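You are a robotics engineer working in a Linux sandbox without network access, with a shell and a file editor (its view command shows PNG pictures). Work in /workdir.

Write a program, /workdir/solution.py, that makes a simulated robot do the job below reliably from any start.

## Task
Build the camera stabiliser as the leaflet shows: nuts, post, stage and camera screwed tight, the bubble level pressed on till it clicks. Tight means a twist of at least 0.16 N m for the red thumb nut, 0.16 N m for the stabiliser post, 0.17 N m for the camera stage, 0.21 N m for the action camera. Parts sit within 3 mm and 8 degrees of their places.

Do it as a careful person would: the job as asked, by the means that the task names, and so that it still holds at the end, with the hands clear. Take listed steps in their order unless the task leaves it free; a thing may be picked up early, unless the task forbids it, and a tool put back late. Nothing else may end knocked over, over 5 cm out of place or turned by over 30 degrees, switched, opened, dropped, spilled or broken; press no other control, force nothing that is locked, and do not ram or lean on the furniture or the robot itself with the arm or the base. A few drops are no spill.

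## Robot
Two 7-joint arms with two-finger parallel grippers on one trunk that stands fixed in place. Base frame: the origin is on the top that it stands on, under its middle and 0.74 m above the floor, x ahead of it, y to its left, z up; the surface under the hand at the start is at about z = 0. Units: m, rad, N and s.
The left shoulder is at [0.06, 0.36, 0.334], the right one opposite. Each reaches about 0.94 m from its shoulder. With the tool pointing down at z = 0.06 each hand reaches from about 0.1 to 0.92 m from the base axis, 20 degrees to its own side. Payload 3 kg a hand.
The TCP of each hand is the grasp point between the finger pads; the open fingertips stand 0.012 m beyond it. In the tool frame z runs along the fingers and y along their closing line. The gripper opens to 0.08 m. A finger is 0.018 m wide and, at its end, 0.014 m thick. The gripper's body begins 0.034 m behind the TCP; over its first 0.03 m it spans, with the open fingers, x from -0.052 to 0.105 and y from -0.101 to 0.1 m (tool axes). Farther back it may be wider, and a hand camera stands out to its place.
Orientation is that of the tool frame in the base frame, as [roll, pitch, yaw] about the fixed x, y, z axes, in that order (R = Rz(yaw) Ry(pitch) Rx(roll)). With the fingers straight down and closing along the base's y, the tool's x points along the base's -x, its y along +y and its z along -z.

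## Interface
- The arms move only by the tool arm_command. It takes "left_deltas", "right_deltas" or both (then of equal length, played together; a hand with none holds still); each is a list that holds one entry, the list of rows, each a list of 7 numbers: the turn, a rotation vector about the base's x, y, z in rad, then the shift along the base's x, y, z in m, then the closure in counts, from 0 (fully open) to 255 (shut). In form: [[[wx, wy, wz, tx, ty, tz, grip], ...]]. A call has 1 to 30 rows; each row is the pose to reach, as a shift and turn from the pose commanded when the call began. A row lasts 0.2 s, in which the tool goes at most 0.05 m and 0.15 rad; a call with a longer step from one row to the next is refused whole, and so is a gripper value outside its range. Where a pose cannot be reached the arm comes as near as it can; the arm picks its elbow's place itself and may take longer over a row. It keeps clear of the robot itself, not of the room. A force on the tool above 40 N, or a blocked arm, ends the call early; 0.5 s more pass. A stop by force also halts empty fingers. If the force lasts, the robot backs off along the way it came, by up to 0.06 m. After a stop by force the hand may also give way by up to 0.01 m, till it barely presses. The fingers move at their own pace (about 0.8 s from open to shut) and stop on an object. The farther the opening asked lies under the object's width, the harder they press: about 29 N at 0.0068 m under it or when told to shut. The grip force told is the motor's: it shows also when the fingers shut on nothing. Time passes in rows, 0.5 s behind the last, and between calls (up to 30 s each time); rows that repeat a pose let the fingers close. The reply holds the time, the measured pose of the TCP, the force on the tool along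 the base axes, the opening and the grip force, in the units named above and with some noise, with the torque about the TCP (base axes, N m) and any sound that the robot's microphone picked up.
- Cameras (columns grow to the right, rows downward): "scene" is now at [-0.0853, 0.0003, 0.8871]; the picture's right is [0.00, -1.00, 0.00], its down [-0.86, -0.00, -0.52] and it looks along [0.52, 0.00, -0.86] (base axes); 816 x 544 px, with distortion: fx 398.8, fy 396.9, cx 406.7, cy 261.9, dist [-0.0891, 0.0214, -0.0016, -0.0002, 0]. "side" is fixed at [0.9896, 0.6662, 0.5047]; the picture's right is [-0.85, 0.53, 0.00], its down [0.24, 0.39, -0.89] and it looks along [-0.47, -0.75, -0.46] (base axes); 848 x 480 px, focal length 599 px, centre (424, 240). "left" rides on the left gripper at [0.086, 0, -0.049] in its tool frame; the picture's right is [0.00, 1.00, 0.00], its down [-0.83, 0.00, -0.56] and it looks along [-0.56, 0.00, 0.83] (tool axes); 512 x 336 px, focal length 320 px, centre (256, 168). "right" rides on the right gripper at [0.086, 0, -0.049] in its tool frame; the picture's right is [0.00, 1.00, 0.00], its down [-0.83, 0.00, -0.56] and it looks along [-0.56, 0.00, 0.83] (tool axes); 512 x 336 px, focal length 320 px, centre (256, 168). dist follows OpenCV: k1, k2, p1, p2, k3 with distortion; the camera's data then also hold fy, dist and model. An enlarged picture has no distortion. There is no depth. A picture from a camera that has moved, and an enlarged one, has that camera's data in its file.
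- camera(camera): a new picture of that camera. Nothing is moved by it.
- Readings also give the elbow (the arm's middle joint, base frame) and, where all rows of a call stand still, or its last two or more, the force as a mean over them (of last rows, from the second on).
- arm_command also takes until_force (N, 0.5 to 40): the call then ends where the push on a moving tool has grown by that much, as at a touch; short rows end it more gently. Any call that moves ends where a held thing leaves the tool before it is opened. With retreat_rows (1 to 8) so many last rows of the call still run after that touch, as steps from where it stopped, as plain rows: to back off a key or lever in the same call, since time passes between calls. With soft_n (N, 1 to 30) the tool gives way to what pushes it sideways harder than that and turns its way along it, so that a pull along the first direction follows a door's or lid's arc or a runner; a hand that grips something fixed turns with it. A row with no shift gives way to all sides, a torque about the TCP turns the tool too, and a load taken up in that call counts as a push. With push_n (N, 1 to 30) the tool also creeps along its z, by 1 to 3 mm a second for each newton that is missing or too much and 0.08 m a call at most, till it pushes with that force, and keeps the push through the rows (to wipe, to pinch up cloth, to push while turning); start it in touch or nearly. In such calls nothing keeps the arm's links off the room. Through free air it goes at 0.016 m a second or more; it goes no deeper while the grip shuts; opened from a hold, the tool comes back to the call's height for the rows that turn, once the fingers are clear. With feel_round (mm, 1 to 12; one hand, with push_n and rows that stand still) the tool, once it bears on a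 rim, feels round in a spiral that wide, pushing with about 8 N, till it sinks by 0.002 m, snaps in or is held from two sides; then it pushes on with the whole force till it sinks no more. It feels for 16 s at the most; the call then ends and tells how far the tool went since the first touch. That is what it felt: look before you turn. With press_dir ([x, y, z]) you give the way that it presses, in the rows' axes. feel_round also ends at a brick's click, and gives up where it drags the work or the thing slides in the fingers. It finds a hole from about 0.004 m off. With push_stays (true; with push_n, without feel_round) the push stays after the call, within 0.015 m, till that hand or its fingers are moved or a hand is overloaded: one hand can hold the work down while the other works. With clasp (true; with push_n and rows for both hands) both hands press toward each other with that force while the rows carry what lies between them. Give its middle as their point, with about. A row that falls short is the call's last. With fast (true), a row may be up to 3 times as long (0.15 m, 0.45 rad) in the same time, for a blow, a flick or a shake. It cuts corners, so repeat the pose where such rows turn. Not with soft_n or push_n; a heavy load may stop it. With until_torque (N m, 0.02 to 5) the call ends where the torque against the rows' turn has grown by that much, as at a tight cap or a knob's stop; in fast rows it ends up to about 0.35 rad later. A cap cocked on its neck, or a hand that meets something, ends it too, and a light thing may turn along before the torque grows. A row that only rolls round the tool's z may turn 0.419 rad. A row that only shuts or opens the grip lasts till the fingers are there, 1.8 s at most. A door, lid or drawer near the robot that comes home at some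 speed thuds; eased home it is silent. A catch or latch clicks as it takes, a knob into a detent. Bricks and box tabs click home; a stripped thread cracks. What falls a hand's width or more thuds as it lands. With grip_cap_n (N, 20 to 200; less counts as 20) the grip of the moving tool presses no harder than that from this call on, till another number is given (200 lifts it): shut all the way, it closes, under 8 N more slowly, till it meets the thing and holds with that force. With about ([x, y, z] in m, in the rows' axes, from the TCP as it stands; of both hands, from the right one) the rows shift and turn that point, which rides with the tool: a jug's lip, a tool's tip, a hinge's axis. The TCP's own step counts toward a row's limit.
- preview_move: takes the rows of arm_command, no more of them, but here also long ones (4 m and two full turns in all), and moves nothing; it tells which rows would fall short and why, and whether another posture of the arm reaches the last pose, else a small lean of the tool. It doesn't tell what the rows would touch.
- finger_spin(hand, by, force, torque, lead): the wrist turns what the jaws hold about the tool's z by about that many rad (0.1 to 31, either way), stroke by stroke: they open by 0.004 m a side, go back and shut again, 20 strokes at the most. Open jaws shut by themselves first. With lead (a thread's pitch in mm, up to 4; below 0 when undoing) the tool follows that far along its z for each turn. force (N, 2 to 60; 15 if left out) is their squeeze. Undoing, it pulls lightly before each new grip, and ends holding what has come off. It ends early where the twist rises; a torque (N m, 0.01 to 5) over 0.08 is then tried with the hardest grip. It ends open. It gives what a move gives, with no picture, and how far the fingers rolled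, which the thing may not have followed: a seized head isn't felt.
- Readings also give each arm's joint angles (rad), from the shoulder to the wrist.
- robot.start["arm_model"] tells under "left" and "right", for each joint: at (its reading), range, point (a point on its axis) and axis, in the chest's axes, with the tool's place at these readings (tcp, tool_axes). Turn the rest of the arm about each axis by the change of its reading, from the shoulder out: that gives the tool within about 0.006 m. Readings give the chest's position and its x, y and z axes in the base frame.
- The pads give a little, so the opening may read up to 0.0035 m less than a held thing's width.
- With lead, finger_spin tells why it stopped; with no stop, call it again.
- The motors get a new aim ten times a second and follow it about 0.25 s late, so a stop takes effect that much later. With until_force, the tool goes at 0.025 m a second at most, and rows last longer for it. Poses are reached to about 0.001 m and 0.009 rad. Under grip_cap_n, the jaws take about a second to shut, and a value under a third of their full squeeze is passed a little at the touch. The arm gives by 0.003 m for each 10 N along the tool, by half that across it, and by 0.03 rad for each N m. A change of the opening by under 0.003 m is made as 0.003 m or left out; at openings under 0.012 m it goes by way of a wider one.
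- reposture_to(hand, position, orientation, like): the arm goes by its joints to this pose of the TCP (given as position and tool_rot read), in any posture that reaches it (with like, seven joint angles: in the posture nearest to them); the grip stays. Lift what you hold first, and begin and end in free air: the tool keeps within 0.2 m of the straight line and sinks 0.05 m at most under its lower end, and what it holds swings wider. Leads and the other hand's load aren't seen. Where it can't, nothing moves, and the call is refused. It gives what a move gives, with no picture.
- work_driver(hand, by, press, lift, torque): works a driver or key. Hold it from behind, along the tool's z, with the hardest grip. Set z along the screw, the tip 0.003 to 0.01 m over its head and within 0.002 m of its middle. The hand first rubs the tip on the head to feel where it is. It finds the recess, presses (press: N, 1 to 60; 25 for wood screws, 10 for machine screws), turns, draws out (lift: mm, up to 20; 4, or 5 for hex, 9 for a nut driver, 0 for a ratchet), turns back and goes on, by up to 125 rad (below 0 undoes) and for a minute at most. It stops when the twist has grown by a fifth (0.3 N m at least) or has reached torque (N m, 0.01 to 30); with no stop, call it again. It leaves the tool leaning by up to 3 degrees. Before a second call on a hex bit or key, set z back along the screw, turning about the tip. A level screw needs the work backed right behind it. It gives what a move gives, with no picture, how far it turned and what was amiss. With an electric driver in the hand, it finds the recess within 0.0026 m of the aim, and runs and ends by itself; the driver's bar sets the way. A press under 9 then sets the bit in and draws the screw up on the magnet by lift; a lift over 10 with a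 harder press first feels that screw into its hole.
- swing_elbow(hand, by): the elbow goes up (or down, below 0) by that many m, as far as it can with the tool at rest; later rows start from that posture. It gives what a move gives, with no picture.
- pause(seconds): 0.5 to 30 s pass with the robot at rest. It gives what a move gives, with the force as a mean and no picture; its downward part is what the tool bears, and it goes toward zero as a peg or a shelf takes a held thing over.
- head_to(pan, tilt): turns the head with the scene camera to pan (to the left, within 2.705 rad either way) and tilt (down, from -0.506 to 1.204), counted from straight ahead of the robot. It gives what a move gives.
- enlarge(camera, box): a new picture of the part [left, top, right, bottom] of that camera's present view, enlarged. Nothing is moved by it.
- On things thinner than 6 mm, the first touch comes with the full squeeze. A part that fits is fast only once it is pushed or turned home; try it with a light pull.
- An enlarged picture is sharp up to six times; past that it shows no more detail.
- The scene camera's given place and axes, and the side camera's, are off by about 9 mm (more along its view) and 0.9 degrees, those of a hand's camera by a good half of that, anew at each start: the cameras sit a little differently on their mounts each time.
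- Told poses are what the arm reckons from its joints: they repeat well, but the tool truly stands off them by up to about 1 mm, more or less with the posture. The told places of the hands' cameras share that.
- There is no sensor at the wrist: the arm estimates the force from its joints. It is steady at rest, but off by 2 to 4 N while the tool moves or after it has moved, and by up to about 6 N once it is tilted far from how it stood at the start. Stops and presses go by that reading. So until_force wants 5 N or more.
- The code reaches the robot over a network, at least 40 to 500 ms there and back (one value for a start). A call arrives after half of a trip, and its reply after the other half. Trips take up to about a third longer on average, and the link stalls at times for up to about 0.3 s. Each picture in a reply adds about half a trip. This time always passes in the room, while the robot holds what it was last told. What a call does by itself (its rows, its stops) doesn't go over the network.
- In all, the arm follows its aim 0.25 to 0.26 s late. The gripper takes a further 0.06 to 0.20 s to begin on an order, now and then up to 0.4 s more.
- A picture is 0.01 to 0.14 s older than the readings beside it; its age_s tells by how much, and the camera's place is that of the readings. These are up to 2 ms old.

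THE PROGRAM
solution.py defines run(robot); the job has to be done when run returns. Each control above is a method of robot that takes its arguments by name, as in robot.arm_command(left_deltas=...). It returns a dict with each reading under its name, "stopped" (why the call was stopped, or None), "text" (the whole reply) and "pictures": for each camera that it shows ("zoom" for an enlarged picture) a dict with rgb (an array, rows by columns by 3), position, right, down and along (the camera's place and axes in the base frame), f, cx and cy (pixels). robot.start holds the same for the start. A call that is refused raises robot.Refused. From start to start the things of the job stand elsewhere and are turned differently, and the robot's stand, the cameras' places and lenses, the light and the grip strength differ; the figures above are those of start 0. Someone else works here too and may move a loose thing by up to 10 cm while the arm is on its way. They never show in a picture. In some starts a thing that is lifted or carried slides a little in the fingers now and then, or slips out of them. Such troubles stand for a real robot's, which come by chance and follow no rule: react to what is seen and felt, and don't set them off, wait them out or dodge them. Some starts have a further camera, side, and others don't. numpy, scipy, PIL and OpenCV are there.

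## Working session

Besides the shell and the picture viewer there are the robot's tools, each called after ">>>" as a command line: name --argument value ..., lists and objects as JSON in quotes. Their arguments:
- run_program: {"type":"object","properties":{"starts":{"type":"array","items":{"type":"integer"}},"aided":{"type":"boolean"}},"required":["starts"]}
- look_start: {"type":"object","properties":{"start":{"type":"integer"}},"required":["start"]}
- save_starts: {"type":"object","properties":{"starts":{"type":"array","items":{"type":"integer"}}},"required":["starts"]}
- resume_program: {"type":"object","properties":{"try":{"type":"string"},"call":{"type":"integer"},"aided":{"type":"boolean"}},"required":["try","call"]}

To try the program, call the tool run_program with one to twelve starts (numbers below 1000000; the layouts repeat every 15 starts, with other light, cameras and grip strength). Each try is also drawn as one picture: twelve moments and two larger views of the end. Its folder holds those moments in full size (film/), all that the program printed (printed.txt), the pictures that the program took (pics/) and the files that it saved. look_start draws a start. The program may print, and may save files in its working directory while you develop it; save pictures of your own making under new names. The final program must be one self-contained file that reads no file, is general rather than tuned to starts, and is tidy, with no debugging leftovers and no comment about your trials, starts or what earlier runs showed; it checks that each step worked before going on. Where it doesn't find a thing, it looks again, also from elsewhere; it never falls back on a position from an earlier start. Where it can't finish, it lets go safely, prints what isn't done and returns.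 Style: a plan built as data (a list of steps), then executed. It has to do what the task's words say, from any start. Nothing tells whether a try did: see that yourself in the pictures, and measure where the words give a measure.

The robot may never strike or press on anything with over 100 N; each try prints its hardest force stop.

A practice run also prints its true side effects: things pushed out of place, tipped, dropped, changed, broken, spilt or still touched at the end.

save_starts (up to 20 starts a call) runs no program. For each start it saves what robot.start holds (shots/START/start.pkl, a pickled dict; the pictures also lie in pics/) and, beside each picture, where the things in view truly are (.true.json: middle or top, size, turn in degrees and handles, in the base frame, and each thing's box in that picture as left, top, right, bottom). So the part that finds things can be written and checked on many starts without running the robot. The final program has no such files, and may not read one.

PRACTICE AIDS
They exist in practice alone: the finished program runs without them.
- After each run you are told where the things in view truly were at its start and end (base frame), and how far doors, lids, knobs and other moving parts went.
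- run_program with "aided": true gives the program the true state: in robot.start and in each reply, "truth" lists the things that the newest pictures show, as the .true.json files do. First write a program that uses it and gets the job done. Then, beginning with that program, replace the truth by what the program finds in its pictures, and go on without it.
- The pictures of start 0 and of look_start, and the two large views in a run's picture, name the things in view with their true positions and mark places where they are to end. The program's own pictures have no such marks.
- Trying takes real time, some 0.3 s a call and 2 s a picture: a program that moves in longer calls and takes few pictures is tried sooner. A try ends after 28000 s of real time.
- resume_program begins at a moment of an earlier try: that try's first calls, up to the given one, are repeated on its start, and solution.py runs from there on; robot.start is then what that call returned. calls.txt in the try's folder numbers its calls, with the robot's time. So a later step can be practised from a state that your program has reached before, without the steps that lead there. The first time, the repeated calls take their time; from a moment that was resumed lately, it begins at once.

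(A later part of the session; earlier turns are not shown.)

```bash
cd /workdir; ls; ls dev runs; cat dev/lib0.py; cat dev/geo.py
```

```text
dev
pics
runs
shots
solution.py
src
start0
tmp
tools_truth.py
dev:
cal1.py
cal2.py
dims.py
e1.py
e2.py
e3.py
e4.py
e5.py
e6.py
e7.py
e8.py
geo.py
lib0.py
meas.py
mont.py
rect.py

runs:
002_start2
003_start0
004_start0
005_start0
006_start10
007_start10
008_start10
008_start12
009_start10
010_start10
011_start10
012_start10
import numpy as np, pickle, time
from scipy.spatial.transform import Rotation as Rot
def rz(a): return Rot.from_rotvec([0,0,a]).as_matrix()
def ry(a): return Rot.from_rotvec([0,a,0]).as_matrix()
def rx(a): return Rot.from_rotvec([a,0,0]).as_matrix()
DOWN=np.diag([-1.,1,-1])
D=np.deg2rad
T0=time.time(); np.set_printoptions(suppress=True)
CAMP=np.array([0.086,0,-0.049]); CAMA=np.array([-0.5622,0,0.827])
class Arm:
    def __init__(s,robot,side):
        s.robot=robot; s.side=side; s.read(robot.start); s.sync(); s.grip=0 if s.gap>0.078 else 255
    def read(s,r):
        s.r=r
        s.mp=np.array(r[s.side+'_position']); s.mR=Rot.from_euler('xyz',r[s.side+'_tool_rot']).as_matrix()
        s.F=np.array(r[s.side+'_wrist_force']); s.T=np.array(r[s.side+'_ft_torque']); s.gap=r[s.side+'_finger_gap']; s.gf=r[s.side+'_grip_force']; s.q=np.array(r[s.side+'_joint angles'])
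    def sync(s): s.p=s.mp.copy(); s.R=s.mR.copy()
    def show(s,tag=''):
        t=s.r['text'].split('\n'); extra=[l for l in t if not l.startswith(('left_','right_','chest','head pan','time','left joints','right joints'))]
        print(tag,s.side[0],'wall %.0f'%(time.time()-T0),'t',s.r.get('time'),(s.mp*1000).round(1),'yaw %.1f'%s.yaw(),'F',s.F,'T',s.T,'gap',s.gap,'gf',s.gf,' | '.join(extra).replace('the commanded pose','cp')[:150])
    def yaw(s): return np.rad2deg(Rot.from_matrix(s.mR@DOWN.T).as_euler('zyx')[0])
    def rows(s,rows,**kw):
        rows=[[float(x) for x in r] for r in rows]
        r=s.robot.arm_command(**{s.side+'_deltas':[rows]},**kw); s.read(r); s.grip=rows[-1][6]
        if r['stopped'] or 'push_n' in kw or 'soft_n' in kw: s.sync()
        else: s.p=s.p+rows[-1][3:6]; s.R=Rot.from_rotvec(rows[-1][:3]).as_matrix()@s.R
        return r
    def roll(s,a,dz=0,rate=0.41,**kw):
        n=int(np.ceil(abs(a)/rate)); return s.rows([[0,0,a*i/n,0,0,dz*i/n,s.grip] for i in range(1,n+1)],**kw)
    def move(s,p=None,R=None,grip=None,step=0.04,astep=0.14,hold=0,**kw):
        p=s.p if p is None else np.array(p,float); R=s.R if R is None else R
        if grip is not None: s.grip=grip
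        while True:
            d=p-s.p; w=Rot.from_matrix(R@s.R.T).as_rotvec()
            n=max(1,int(np.ceil(max(np.linalg.norm(d)/step,np.linalg.norm(w)/astep))))
            m=min(n,30-hold)
            rows=[[*(w*i/n),*(d*i/n),s.grip] for i in range(1,m+1)]
            if m==n: rows+=[rows[-1]]*hold
            r=s.robot.arm_command(**{s.side+'_deltas':[[[float(x) for x in row] for row in rows]]},**kw)
            s.read(r)
            if r['stopped'] or 'push_n' in kw: s.sync(); return r
            s.p=s.p+d*m/n; s.R=Rot.from_rotvec(w*m/n).as_matrix()@s.R
            if m==n: return r
    def aim(s,target,dist,yaw,tilt=0):
        R=rz(yaw)@ry(-tilt)@DOWN
        return np.array(target)-R@(CAMA*dist+CAMP),R
    def look(s,box=None):
        r=s.robot.camera(camera=s.side) if box is None else s.robot.enlarge(camera=s.side,box=[int(b) for b in box])
        s.last=r
        return r['pictures'][s.side if box is None else 'zoom']
def counts(gap): return float(np.clip(255*(1-gap/0.08),0,255))

def zoomat(A,P,size):
    R=A.mR; c=A.mp+R@CAMP; al=R@CAMA; ri=R[:,1]; dn=np.cross(al,ri)
    v=np.array(P)-c; z=v@al; u=256+320.1*(v@ri)/z; w=168+320.1*(v@dn)/z
    h=min(167,max(28,320.1*size/z/2)); wd=h*512/336
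    u=np.clip(u,wd,512-wd); w=np.clip(w,h,336-h)
    return A.look([u-wd,w-h,u+wd,w+h])
def call(A,name,tag='',**kw):
    r=getattr(A.robot,name)(hand=A.side,**kw); A.read(r); A.sync(); A.show(tag or name); A.grip=counts(A.gap); return r
def pick(A,x,y,z,w,yaw=0,up=0.12,**kw):
    R=rz(D(yaw))@DOWN
    A.move([*A.p[:2],max(A.p[2],up)]); A.move([x,y,max(A.p[2],up)],R,grip=counts(min(0.08,w+0.02)))
    A.move([x,y,z+0.02]); A.move([x,y,z],step=0.01,hold=1,until_force=8); 
    A.move(grip=255,hold=2,**kw); A.show('gripped')
    A.move([x,y,up]); A.show('lifted')
def lower(A,x,y,z0,z1,f=8):
    A.move([x,y,A.p[2]]); A.move([x,y,z0],hold=1); A.show('above')
    A.move([x,y,z1],step=0.004,until_force=f); A.show('down')
def release(A,w,up=0.12):
    A.move(grip=counts(min(0.08,w+0.012)),hold=1); A.move([*A.p[:2],up])
def frame(z,x):
    z=np.array(z,float); z/=np.linalg.norm(z); x=np.array(x,float); x-=z*(x@z); x/=np.linalg.norm(x); return np.column_stack([x,np.cross(z,x),z])
def exact(A,p):
    A.move(p,hold=1); e=np.array(p)-A.mp; A.move(A.p+e); A.p=np.array(p,float)
def screw(A,w,n,tq):
    for i in range(n):
        r=A.roll(-4.6,-0.0009,until_torque=tq); A.show('fwd')
        if r['stopped']: break
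        A.move(grip=counts(min(.08,w+0.008))); A.roll(4.6); A.move(grip=255)
import numpy as np, cv2
from scipy.spatial.transform import Rotation as Rot
from scipy.optimize import least_squares
MM=0.001
X,Y,Z=np.eye(3)
def unit(v): return v/np.maximum(np.linalg.norm(v,axis=-1,keepdims=True),1e-12)
def turn(v): return Rot.from_rotvec(v).as_matrix()
class Pose:
    def __init__(s,p=(0,0,0),R=np.eye(3)): s.p=np.array(p,float); s.R=np.array(R,float)
    def __matmul__(s,o): return Pose(s(o.p),s.R@o.R)
    def __call__(s,P): return np.asarray(P)@s.R.T+s.p
    def inv(s): return Pose(-s.R.T@s.p,s.R.T)
    def nudged(s,d): return Pose(s.p+d[:3],turn(d[3:])@s.R)
class View:
    def __init__(s,pic,fix=Pose()):
        s.told=Pose(pic['position'],Rot.from_matrix(np.column_stack([pic['right'],pic['down'],pic['along']])).as_matrix())
        s.pose=s.told@fix; s.f=pic['f']; s.c=np.array([pic['cx'],pic['cy']])-.5; s.rgb=pic['rgb']
        s.img=cv2.GaussianBlur(np.sqrt(s.rgb.astype('f4')*255+400),(0,0),0.9)
        s.size=np.array(s.rgb.shape[1::-1])
    def project(s,P,pose=None):
        pose=pose or s.pose
        Q=(P-pose.p)@pose.R
        return s.c+s.f*Q[...,:2]/Q[...,2:]
    def sample(s,uv):
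        sh=uv.shape[:-1]; uv=uv.reshape(sh[0],-1,2).astype('f4')
        return cv2.remap(s.img,uv,None,cv2.INTER_LINEAR,borderMode=cv2.BORDER_REPLICATE).reshape(*sh,3)
    def onplane(s,uv,z):
        d=s.pose.R@np.r_[(np.array(uv)-s.c)/s.f,1]; return s.pose.p+d*(z-s.pose.p[2])/d[2]
class Tube:
    def __init__(s,r,z0,z1,hole=0,ch=0,hch=0,at=(0,0,0),R=np.eye(3),rims=(1,1)):
        s.r,s.z0,s.z1,s.hole,s.ch,s.hch=[v*MM for v in (r,z0,z1,hole,ch,hch)]; s.T=Pose(np.array(at)*MM,R); s.rims=rims
    def inside(s,P,m):
        Q=(P-s.T.p)@s.T.R; r=np.hypot(Q[...,0],Q[...,1]); d=np.minimum(Q[...,2]-s.z0,s.z1-Q[...,2])
        ok=(d>m)&(s.r-r>m)&(s.r-r+d>s.ch+1.4*m)
        return ok&(r-s.hole>m)&(r-s.hole+d>s.hch+1.4*m) if s.hole else ok
    def contour(s,eye,step):
        C=[]
        for z,sg,on in ((s.z0,1,s.rims[0]),(s.z1,-1,s.rims[1])):
            if not on: continue
            C.append((s.r-s.ch,z))
            if s.ch: C.append((s.r,z+sg*s.ch))
            if s.hole: C.append((s.hole+s.hch,z))
            if s.hch: C.append((s.hole,z+sg*s.hch))
        P,T=[],[]
        for r,z in C:
            a=np.linspace(0,2*np.pi,max(12,int(2*np.pi*r/step)),endpoint=False)
            P.append(np.c_[r*np.cos(a),r*np.sin(a),z+0*a]); T.append(np.c_[-np.sin(a),np.cos(a),0*a])
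        e=(eye-s.T.p)@s.T.R; d=np.hypot(*e[:2])
        if d>s.r*1.05:
            n=max(2,int((s.z1-s.z0-2*s.ch)/step)); z=s.z0+s.ch+(np.arange(n)+.5)/n*(s.z1-s.z0-2*s.ch)
            for sg in (1,-1):
                a=np.arctan2(e[1],e[0])+sg*np.arccos(s.r/d)
                P.append(np.c_[s.r*np.cos(a)+0*z,s.r*np.sin(a)+0*z,z]); T.append(np.tile(Z,(n,1)))
        return s.T(np.vstack(P)),np.vstack(T)@s.T.R.T
def loop(hx,hy,r,step):
    P=[]
    for k,(sx,sy) in enumerate(((1,1),(-1,1),(-1,-1),(1,-1))):
        a=k*np.pi/2+np.linspace(0,np.pi/2,9); P.append(np.c_[sx*(hx-r)+r*np.cos(a),sy*(hy-r)+r*np.sin(a)])
    P=np.vstack(P); P=np.vstack([P,P[:1]]); d=np.r_[0,np.cumsum(np.linalg.norm(np.diff(P,axis=0),axis=1))]
    t=np.arange(step/2,d[-1],step); at=lambda t:np.c_[np.interp(t,d,P[:,0]),np.interp(t,d,P[:,1]),0*t]
    return at(t),unit(at(t+1e-5)-at(t))
class Slab:
    def __init__(s,hx,hy,z0,z1,r,at=(0,0,0),R=np.eye(3),rims=(1,1)):
        s.hx,s.hy,s.z0,s.z1,s.r=[v*MM for v in (hx,hy,z0,z1,r)]; s.T=Pose(np.array(at)*MM,R); s.rims=rims
    def inside(s,P,m):
        Q=(P-s.T.p)@s.T.R; q=np.abs(Q[...,:2])-[s.hx-s.r,s.hy-s.r]
        d=np.linalg.norm(np.maximum(q,0),axis=-1)+np.minimum(q.max(-1),0)-s.r
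        return (d<-m)&(Q[...,2]>s.z0+m)&(Q[...,2]<s.z1-m)
    def contour(s,eye,step):
        P,T=loop(s.hx,s.hy,s.r,step)
        zs=[z for z,on in zip((s.z0,s.z1),s.rims) if on]
        return s.T(np.vstack([P+z*Z for z in zs])),np.vstack([T]*len(zs))@s.T.R.T
class Pillow:
    def __init__(s,half,r,at): s.h=np.array(half)*MM; s.r=r*MM; s.c=np.array(at)*MM
    def inside(s,P,m):
        q=np.abs(P-s.c)-(s.h-s.r)
        return np.linalg.norm(np.maximum(q,0),axis=-1)+np.minimum(q.max(-1),0)-s.r<-m
    def contour(s,eye,step):
        P,T=[],[]; core=s.h-s.r; e=eye-s.c
        for k in range(3):
            i,j=(k+1)%3,(k+2)%3; t=np.arange(-core[k]+step/2,core[k],step)
            for si in (1,-1):
                for sj in (1,-1):
                    v=np.array([e[i]-si*core[i],e[j]-sj*core[j]])
                    for sg in (1,-1):
                        a=np.arctan2(v[1],v[0])+sg*np.arccos(min(1,s.r/np.linalg.norm(v)))
                        if si*np.cos(a)>=0 and sj*np.sin(a)>=0:
                            Q=np.zeros((len(t),3)); Q[:,k]=t; Q[:,i]=si*core[i]+s.r*np.cos(a); Q[:,j]=sj*core[j]+s.r*np.sin(a)
                            P.append(Q+s.c); T.append(np.tile(np.eye(3)[k],(len(t),1)))
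        return np.vstack(P),np.vstack(T)
STEPS=np.r_[np.arange(0.7,8,1.0),np.arange(8,30,2.5),np.arange(30,120,6)]*MM
def outline(model,eye,step,extra=()):
    PT=[m.contour(eye,step) for m in model]; P=np.vstack([a for a,b in PT]); T=np.vstack([b for a,b in PT])
    rays=P[:,None]+unit(eye-P)[:,None]*STEPS[:,None]
    hid=np.zeros(len(P),bool)
    for m in [*model,*extra]: hid|=m.inside(rays,0.1*MM).any(1)
    return P[~hid],T[~hid]
def edges(view,P,T,reach):
    uv=view.project(P); t=unit(view.project(P+1e-4*T)-uv); n=t[:,::-1]*[1,-1]
    px=max(2.5,reach*view.f/np.linalg.norm(P.mean(0)-view.pose.p))
    k=int(np.ceil(px))+2; off=np.arange(-k,k+1.)
    prof=view.sample(uv[:,None,None]+off[:,None,None]*n[:,None,None]+np.array([-2.,0,2])[:,None]*t[:,None,None]).mean(2)
    g=np.linalg.norm(prof[:,2:]-prof[:,:-2],axis=-1)/2; off=off[1:-1]
    peak=(g[:,1:-1]>=g[:,2:])&(g[:,1:-1]>g[:,:-2])
    i=np.argmax(peak*np.sqrt(g[:,1:-1])*np.exp(-.7*(off[1:-1]/px)**2),1)+1; j=np.arange(len(P))
    a,b,c=g[j,i-1],g[j,i],g[j,i+1]
    d=off[i]+np.clip(.5*(a-c)/np.minimum(a-2*b+c,-1e-6),-.5,.5)
    w=np.clip((b-1.0)/5,0,1)*peak.any(1)*((uv>3)&(uv<view.size-4)).all(1)
    return uv+d[:,None]*n,n,w
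def fit(model,pose,views,reaches,free=(0,1,2,3,4,5),step=1.5*MM,mount=False,verbose=False):
    free=list(free); fix=views[0].told.inv()@views[0].pose
    for reach in reaches:
        obs=[]
        for v in views:
            P,T=outline(model,pose.inv()(v.pose.p),step)
            obs.append((v,P,*edges(v,pose(P),T@pose.R.T,reach*MM),np.linalg.norm(pose.p-v.pose.p)/v.f/MM))
        def unpack(x):
            d=np.zeros(6); d[free]=x[:len(free)]
            return pose.nudged(d),(fix.nudged(x[len(free):]) if mount else None)
        def res(x):
            T,fx=unpack(x)
            return np.concatenate([((v.project(T(P),v.told@fx if mount else None)-uv)*n).sum(1)*s for v,P,uv,n,w,s in obs])
        W=np.concatenate([o[4] for o in obs]); x=np.zeros(len(free)+6*mount)
        r0=res(x); J=np.column_stack([(res(x+1e-5*e)-r0)/1e-5 for e in np.eye(len(x))])
        for it in range(6):
            r=r0+J@x; w=W/(1+(r/(reach*(0.6 if it<2 else 0.3)))**2)
            x=-np.linalg.solve(J.T@(J*w[:,None])+np.eye(len(x))*10,J.T@(w*r0))
        r=r0+J@x; pose,fx=unpack(x)
        if mount:
            fix=fx
            for v in views: v.pose=v.told@fix
    if verbose: print('rms',np.sqrt((W*np.minimum(r*r,1)).sum()/W.sum()).round(3),'n',len(r),'w',W.mean().round(2))
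    return pose,(W*np.exp(-(r/0.3)**2)).mean()
def draw(view,model,pose,scale=1,step=1*MM):
    im=cv2.resize(view.rgb[...,::-1].copy(),None,fx=scale,fy=scale,interpolation=cv2.INTER_CUBIC)
    P,T=outline(model,pose.inv()(view.pose.p),step)
    for u in (view.project(pose(P))+.5)*scale-.5: cv2.circle(im,(int(round(u[0])),int(round(u[1]))),0 if scale==1 else 1,(255,0,255),-1)
    return im
def tile(ims,cols):
    ims=list(ims)
    while len(ims)%cols: ims.append(np.zeros_like(ims[0]))
    return np.vstack([np.hstack(ims[i:i+cols]) for i in range(0,len(ims),cols)])
```

```bash
cd /workdir; cat dev/dims.py; cat dev/cal2.py; cat tools_truth.py; cat dev/e8.py
```

```text
import sys,pickle; sys.path.insert(0,'dev')
from geo import *
from cal2 import foot,descend
def load(run,side):
    log=pickle.load(open(f'runs/{run}/log.pkl','rb'))
    V=[View(l[4]) for l in log if l[0] in('cal','foot') and l[1]==side]
    T,q=fit(foot(),Pose([0.495,0,0.012],turn(Z*np.pi/2)),V,[12,10,8,5,3,2,1,1],free=(0,1,2,5),mount=True,step=2*MM)
    fx=V[0].told.inv()@V[0].pose
    out={}
    for l in log:
        if l[0]!='L' and l[1]==side: out.setdefault(l[0],[]).append(View(l[4],fx))
    return out
A=load('005_start0','right'); B=load('006_start10','left')
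RX=turn(X*np.pi/2); RY=turn(Y*np.pi/2)
def disc(r,h,hole,ch,hch): return [Tube(r,0,h,hole,ch,hch)]
def nut(r=13,b=4,rb=8,hole=4,ch=.7): return [Tube(r,b,14,hole,ch,.5),Tube(rb,0,b,hole,.5,.5,rims=(1,0))]
def level(r=11,g=9,ch=1): return [Tube(r,0,14,0,ch),Tube(g,13,14,rims=(0,1))]
def stage(r=24,rb=14,b=12,top=22,g=20.5,s=3.1): return [Tube(r,b,top,0,1),Tube(rb,0,b,rims=(1,0)),Tube(g,top-1,top,rims=(0,1)),Tube(s,top,28,0,.8)]
def post(sh=120,sp=156,rs=7,rt=3.9,rf=10,ch=1.5,sl=6): return [Tube(11,0,14),Tube(rf,14,sh-sl,rims=(0,0)),Tube(11,sh-sl,sh,0,.5),Tube(rs,sh,sp,0,ch,rims=(0,1)),Tube(rt,sp,165,0,1,rims=(0,1))]
def peg(r=14,h=62,rp=7,top=78): return [Tube(r,0,h),Tube(rp,h,top,0,1)]
def camera(hy=15,h=44,r=4,pin=3.5,top=51,sx=24,sz=15,sc=22,lr=13,py=0,so=.4,hole=3.3,lx=8): return [Pillow((30,hy,h/2),r,(0,0,h/2)),Tube(pin,h,top,0,.6,at=(0,py,0)),Slab(sx,sz,0,.4,.2,at=(0,hy+so,sc),R=RX,rims=(1,0)),Tube(lr,0,41-2*hy-so,0,1,at=(lx,-hy,h/2),R=RX),Tube(hole,0,.1,at=(0,py,0),rims=(1,0))]
def handle(r=16,h=20,hole=7.5,L=55,rg=13,g0=-60,g1=-3,az=11,aw=4,rr=4,rt=16,ch=3):
    return [Tube(r,0,h,hole,.7,.5),Slab(aw,(L-r)/2,az-aw,az+aw,.3,at=(0,-(L+r)/2,0)),Tube(rr,g1,rt,at=(0,-L,0)),Tube(rg,g0,g1,0,ch,at=(0,-L,0))]
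def lying(c,yaw,R,mid): 
    R=turn(Z*np.deg2rad(yaw))@R; return Pose(np.array(c)-R@np.array(mid)*MM,R)
I=np.eye(3)
jobs={
 'large':(disc,dict(r=22,h=10,hole=4.6,ch=1,hch=1),A['part'][6:8],Pose([.411,-.161,.012])),
 'small':(disc,dict(r=17,h=9,hole=4.6,ch=1,hch=1),A['part'][4:6],Pose([.495,-.149,.012])),
 'ring':(disc,dict(r=14,h=8,hole=7.5,ch=.5,hch=.5),A['part'][8:10],lying([.671,-.051,.012],0,turn(Y*.7),(0,0,4))),
 'collar':(disc,dict(r=12,h=11,hole=7.5,ch=.5,hch=.5),B['collar'],lying([.671,.098,.013],0,turn(Y*.87),(0,0,5.5))),
 'nut':(nut,dict(r=13,b=4,rb=8,hole=4,ch=.7),A['part'][2:4],lying([.331,-.241,.013],0,turn(-Y*1.57),(0,0,7))),
 'level':(level,dict(r=11,g=9,ch=1),B['level'],Pose([.631,.054,.012])),
 'stage':(stage,dict(r=24,rb=14,b=12,top=22,g=20.5,s=3.1),B['stage'],Pose([.389,.094,.012])),
 'post':(post,dict(sh=116,sp=155.5,rs=7,rt=3.9,rf=10.25,ch=1.75,sl=8),B['post']+B['postall'],Pose([.41,.2,.012])),
 'peg':(peg,dict(r=14,h=62,rp=7,top=78),B['peg']+B['postb'],Pose([.41,.276,.012])),
 'camera':(camera,dict(hy=16,h=44,r=5,pin=3.9,top=51,py=0,so=.5,hole=3.3,lr=13,lx=8),B['camera'],lying([.601,.302,.032],-51,RX,(0,-5.5,25.5))),
 'handle':(handle,dict(L=55,rg=13,g0=-60,g1=-3,az=12,aw=4,rr=4,rt=17,ch=3),B['handle'],lying([.568,.166,.026],-7,turn(-Y*np.pi/2)@turn(Z*np.pi),(0,-26,-20))),
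}
if __name__=='__main__':
  ims=[]
  for name in sys.argv[1:]:
    build,par,V,T=jobs[name]
    free=(0,1,2,3,4,5) if name in('camera','handle') else (0,1,2,3,4) if name in ('ring','collar','nut') else (0,1) if name in('post','peg') else (0,1,2)
    T,q=fit(build(**par),T,V,[6,5,4,3,2,1,1],free=free)
    def score(m): return np.mean([fit(m,fit(m,T,V,[2,1],free=free)[0],[v],[.8,.5],free=(0,1),step=1*MM)[1] for v in V])
    print(name); par=descend(build,par,score,steps=(1,.5,.25) if len(par)<8 else (.5,.25))
    T,q=fit(build(**par),T,V,[2,1,1],free=free); print(T.p.round(4),T.R[:,2].round(2),q)
    ims+=[draw(v,build(**par),fit(build(**par),T,[v],[.8,.5],free=(0,1))[0],step=.4*MM) for v in V]
  cv2.imwrite('tmp/m.png',tile(ims,3))
import sys,pickle; sys.path.insert(0,'dev')
from geo import *
def foot(top=12,sp=72,r=12,h=54,hc=23,hy=29,hx=100,low=3,ch=1.2,sr=3.9,chp=0.6):
    return [Slab(hx,hy,low,top-chp,r)]+[Tube(sr,h-19,h,ch=ch,at=(x,0,0),rims=(0,1)) for x in (-sp,sp)]+[Tube(sr,top,hc,ch=ch,rims=(0,1))]
def descend(build,par,score,steps=(1,.5,.25),keys=None):
    best=score(build(**par))
    for st in steps:
        for k in keys or par:
            for sg in (1,-1):
                while True:
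                    q=dict(par); q[k]+=sg*st; s=score(build(**q))
                    if s>best: best,par=s,q
                    else: break
        print(st,round(best,3),par,flush=True)
    return par
if __name__=='__main__':
    sets=[]
    for run,side in (('005_start0','right'),('006_start10','left')):
        log=pickle.load(open(f'runs/{run}/log.pkl','rb'))
        V=[View(l[4]) for l in log if l[0] in('cal','foot') and l[1]==side]
        T,q=fit(foot(),Pose([0.495,0,0.012],turn(Z*np.pi/2)),V,[12,10,8,5,3,2,1,1],free=(0,1,2,5),mount=True,verbose=True,step=2*MM)
        fx=V[0].told.inv()@V[0].pose
        print(run,side,T.p.round(4),q,'fix',fx.p.round(4),np.rad2deg(Rot.from_matrix(fx.R).as_rotvec()).round(2))
        for v in V: 
            t,q=fit(foot(),T,[v],[1.5,1,1]); print('  ',v.f,((t.p-T.p)*1000).round(2),np.rad2deg(Rot.from_matrix(t.R@T.R.T).as_rotvec()).round(2),round(q,2))
        sets.append((V,T))
    def score(m): return np.mean([fit(m,T,[v],[1.5,1],step=2*MM)[1] for V,T in sets for v in V if v.f<330])
    par=descend(foot,dict(top=12,sp=72,r=12,h=54,hc=23,low=3,sr=3.9),score,steps=(1,.5))
import json,pickle,sys
def truth(s):
    d=pickle.load(open(f'shots/{s}/start.pkl','rb'))
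    T={}
    for cam in d['pictures']:
        for t in json.load(open(f'shots/{s}/pics/000_{cam}.true.json'))['things']:
            T[(t['name'],tuple(t.get('centre',t.get('top',[0]))))]=t
    return d,[T[k] for k in sorted(T)]
if __name__=='__main__':
  for s in map(int,sys.argv[1:]):
    d,T=truth(s)
    print('--- start',s, len(d['pictures']), d['left_position'], d['right_position'], d['head pan, tilt'])
    out=[]
    for t in T:
        if 'yaw' not in t: out.append(str(t)); continue
        out.append('%s %s y%d t%d'%(t['name'][:3]+t['name'].split()[1][:2],','.join(str(int(round(c*1000))) for c in t['centre']),t['yaw'],t['tilt']))
    print(' | '.join(out))
def run(robot):
    L=Arm(robot,'left'); B=Arm(robot,'right'); log=[]
    rng=np.random.default_rng(1)
    for A,sg,O in ((B,-1,L),(L,1,B)):
        O.move([0.4,-sg*0.55,0.4],DOWN)
        for i in range(22):
            p=np.array([rng.uniform(.32,.65),sg*rng.uniform(-.05,.42),rng.uniform(.3,.36)])
            az=rng.uniform(-np.pi,np.pi); tl=D(rng.choice([0,0,20,45,65])); 
            if tl>0.5: az=D(rng.uniform(-20,40))+(0 if sg>0 else np.pi)+np.pi*(rng.random()<0); 
            R=Rot.from_rotvec(-tl*np.array([np.cos(az),np.sin(az),0])).as_matrix()@rz(-sg*D(rng.uniform(-60,110)))@DOWN
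            q0,p0,R0,t0=A.q.copy(),A.p.copy(),A.R.copy(),A.r['time']
            r=A.move(p,R); log.append((A.side,q0,p0,R0,p,R,A.q.copy(),A.mp.copy(),A.mR.copy(),r['time']-t0))
            if np.linalg.norm(A.mp-p)>0.004: A.show('short'); A.sync()
            if i%7==6: q=A.q.copy(); A.read(robot.pause(seconds=2)); print('drift',A.q-q)
    pickle.dump((robot.start['arm_model'],log),open('log.pkl','wb'))
    L.move([0.45,0.45,0.35],DOWN)
    for rate,fast in ((0.41,False),(0.44,True)):
        L.roll(1.9-L.q[6]); L.show('r'); L.roll(-5.4,rate=rate,fast=fast); L.show('rolled'); print(L.q)
    L.roll(2.5)
    try:
        rows=[[*Rot.from_rotvec([0,0,0.14*i]).as_rotvec(),0,0,0.001*i,0] for i in range(1,4)]; L.rows(rows); L.show('x')
        rows=[[*Rot.from_matrix(rz(-0.14*i)).as_rotvec(),0,0,0.001*i,0] for i in range(1,26)]; L.rows(rows); L.show('wrap')
    except robot.Refused as e: print('refused',e)
    L.roll(3); L.rows([[0,0,0,0,0,0,100]]+[[0,0,-.41*i,0,0,0,100] for i in range(1,8)]+[[0,0,-.41*7,0,0,0,120]]); L.show('combo')
    try: L.rows([[0,0,.41*i,0,0,-0.0001*i,120] for i in range(1,8)]); L.show('lead')
    except robot.Refused as e: print('refused',e)
    r=robot.arm_command(left_deltas=[[[0,0,0,0,0,0.0,120]]]); print(r['text'])
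    print(robot.preview_move(left_deltas=[[[0,0,0,0.5,0,0,0]]]))
```

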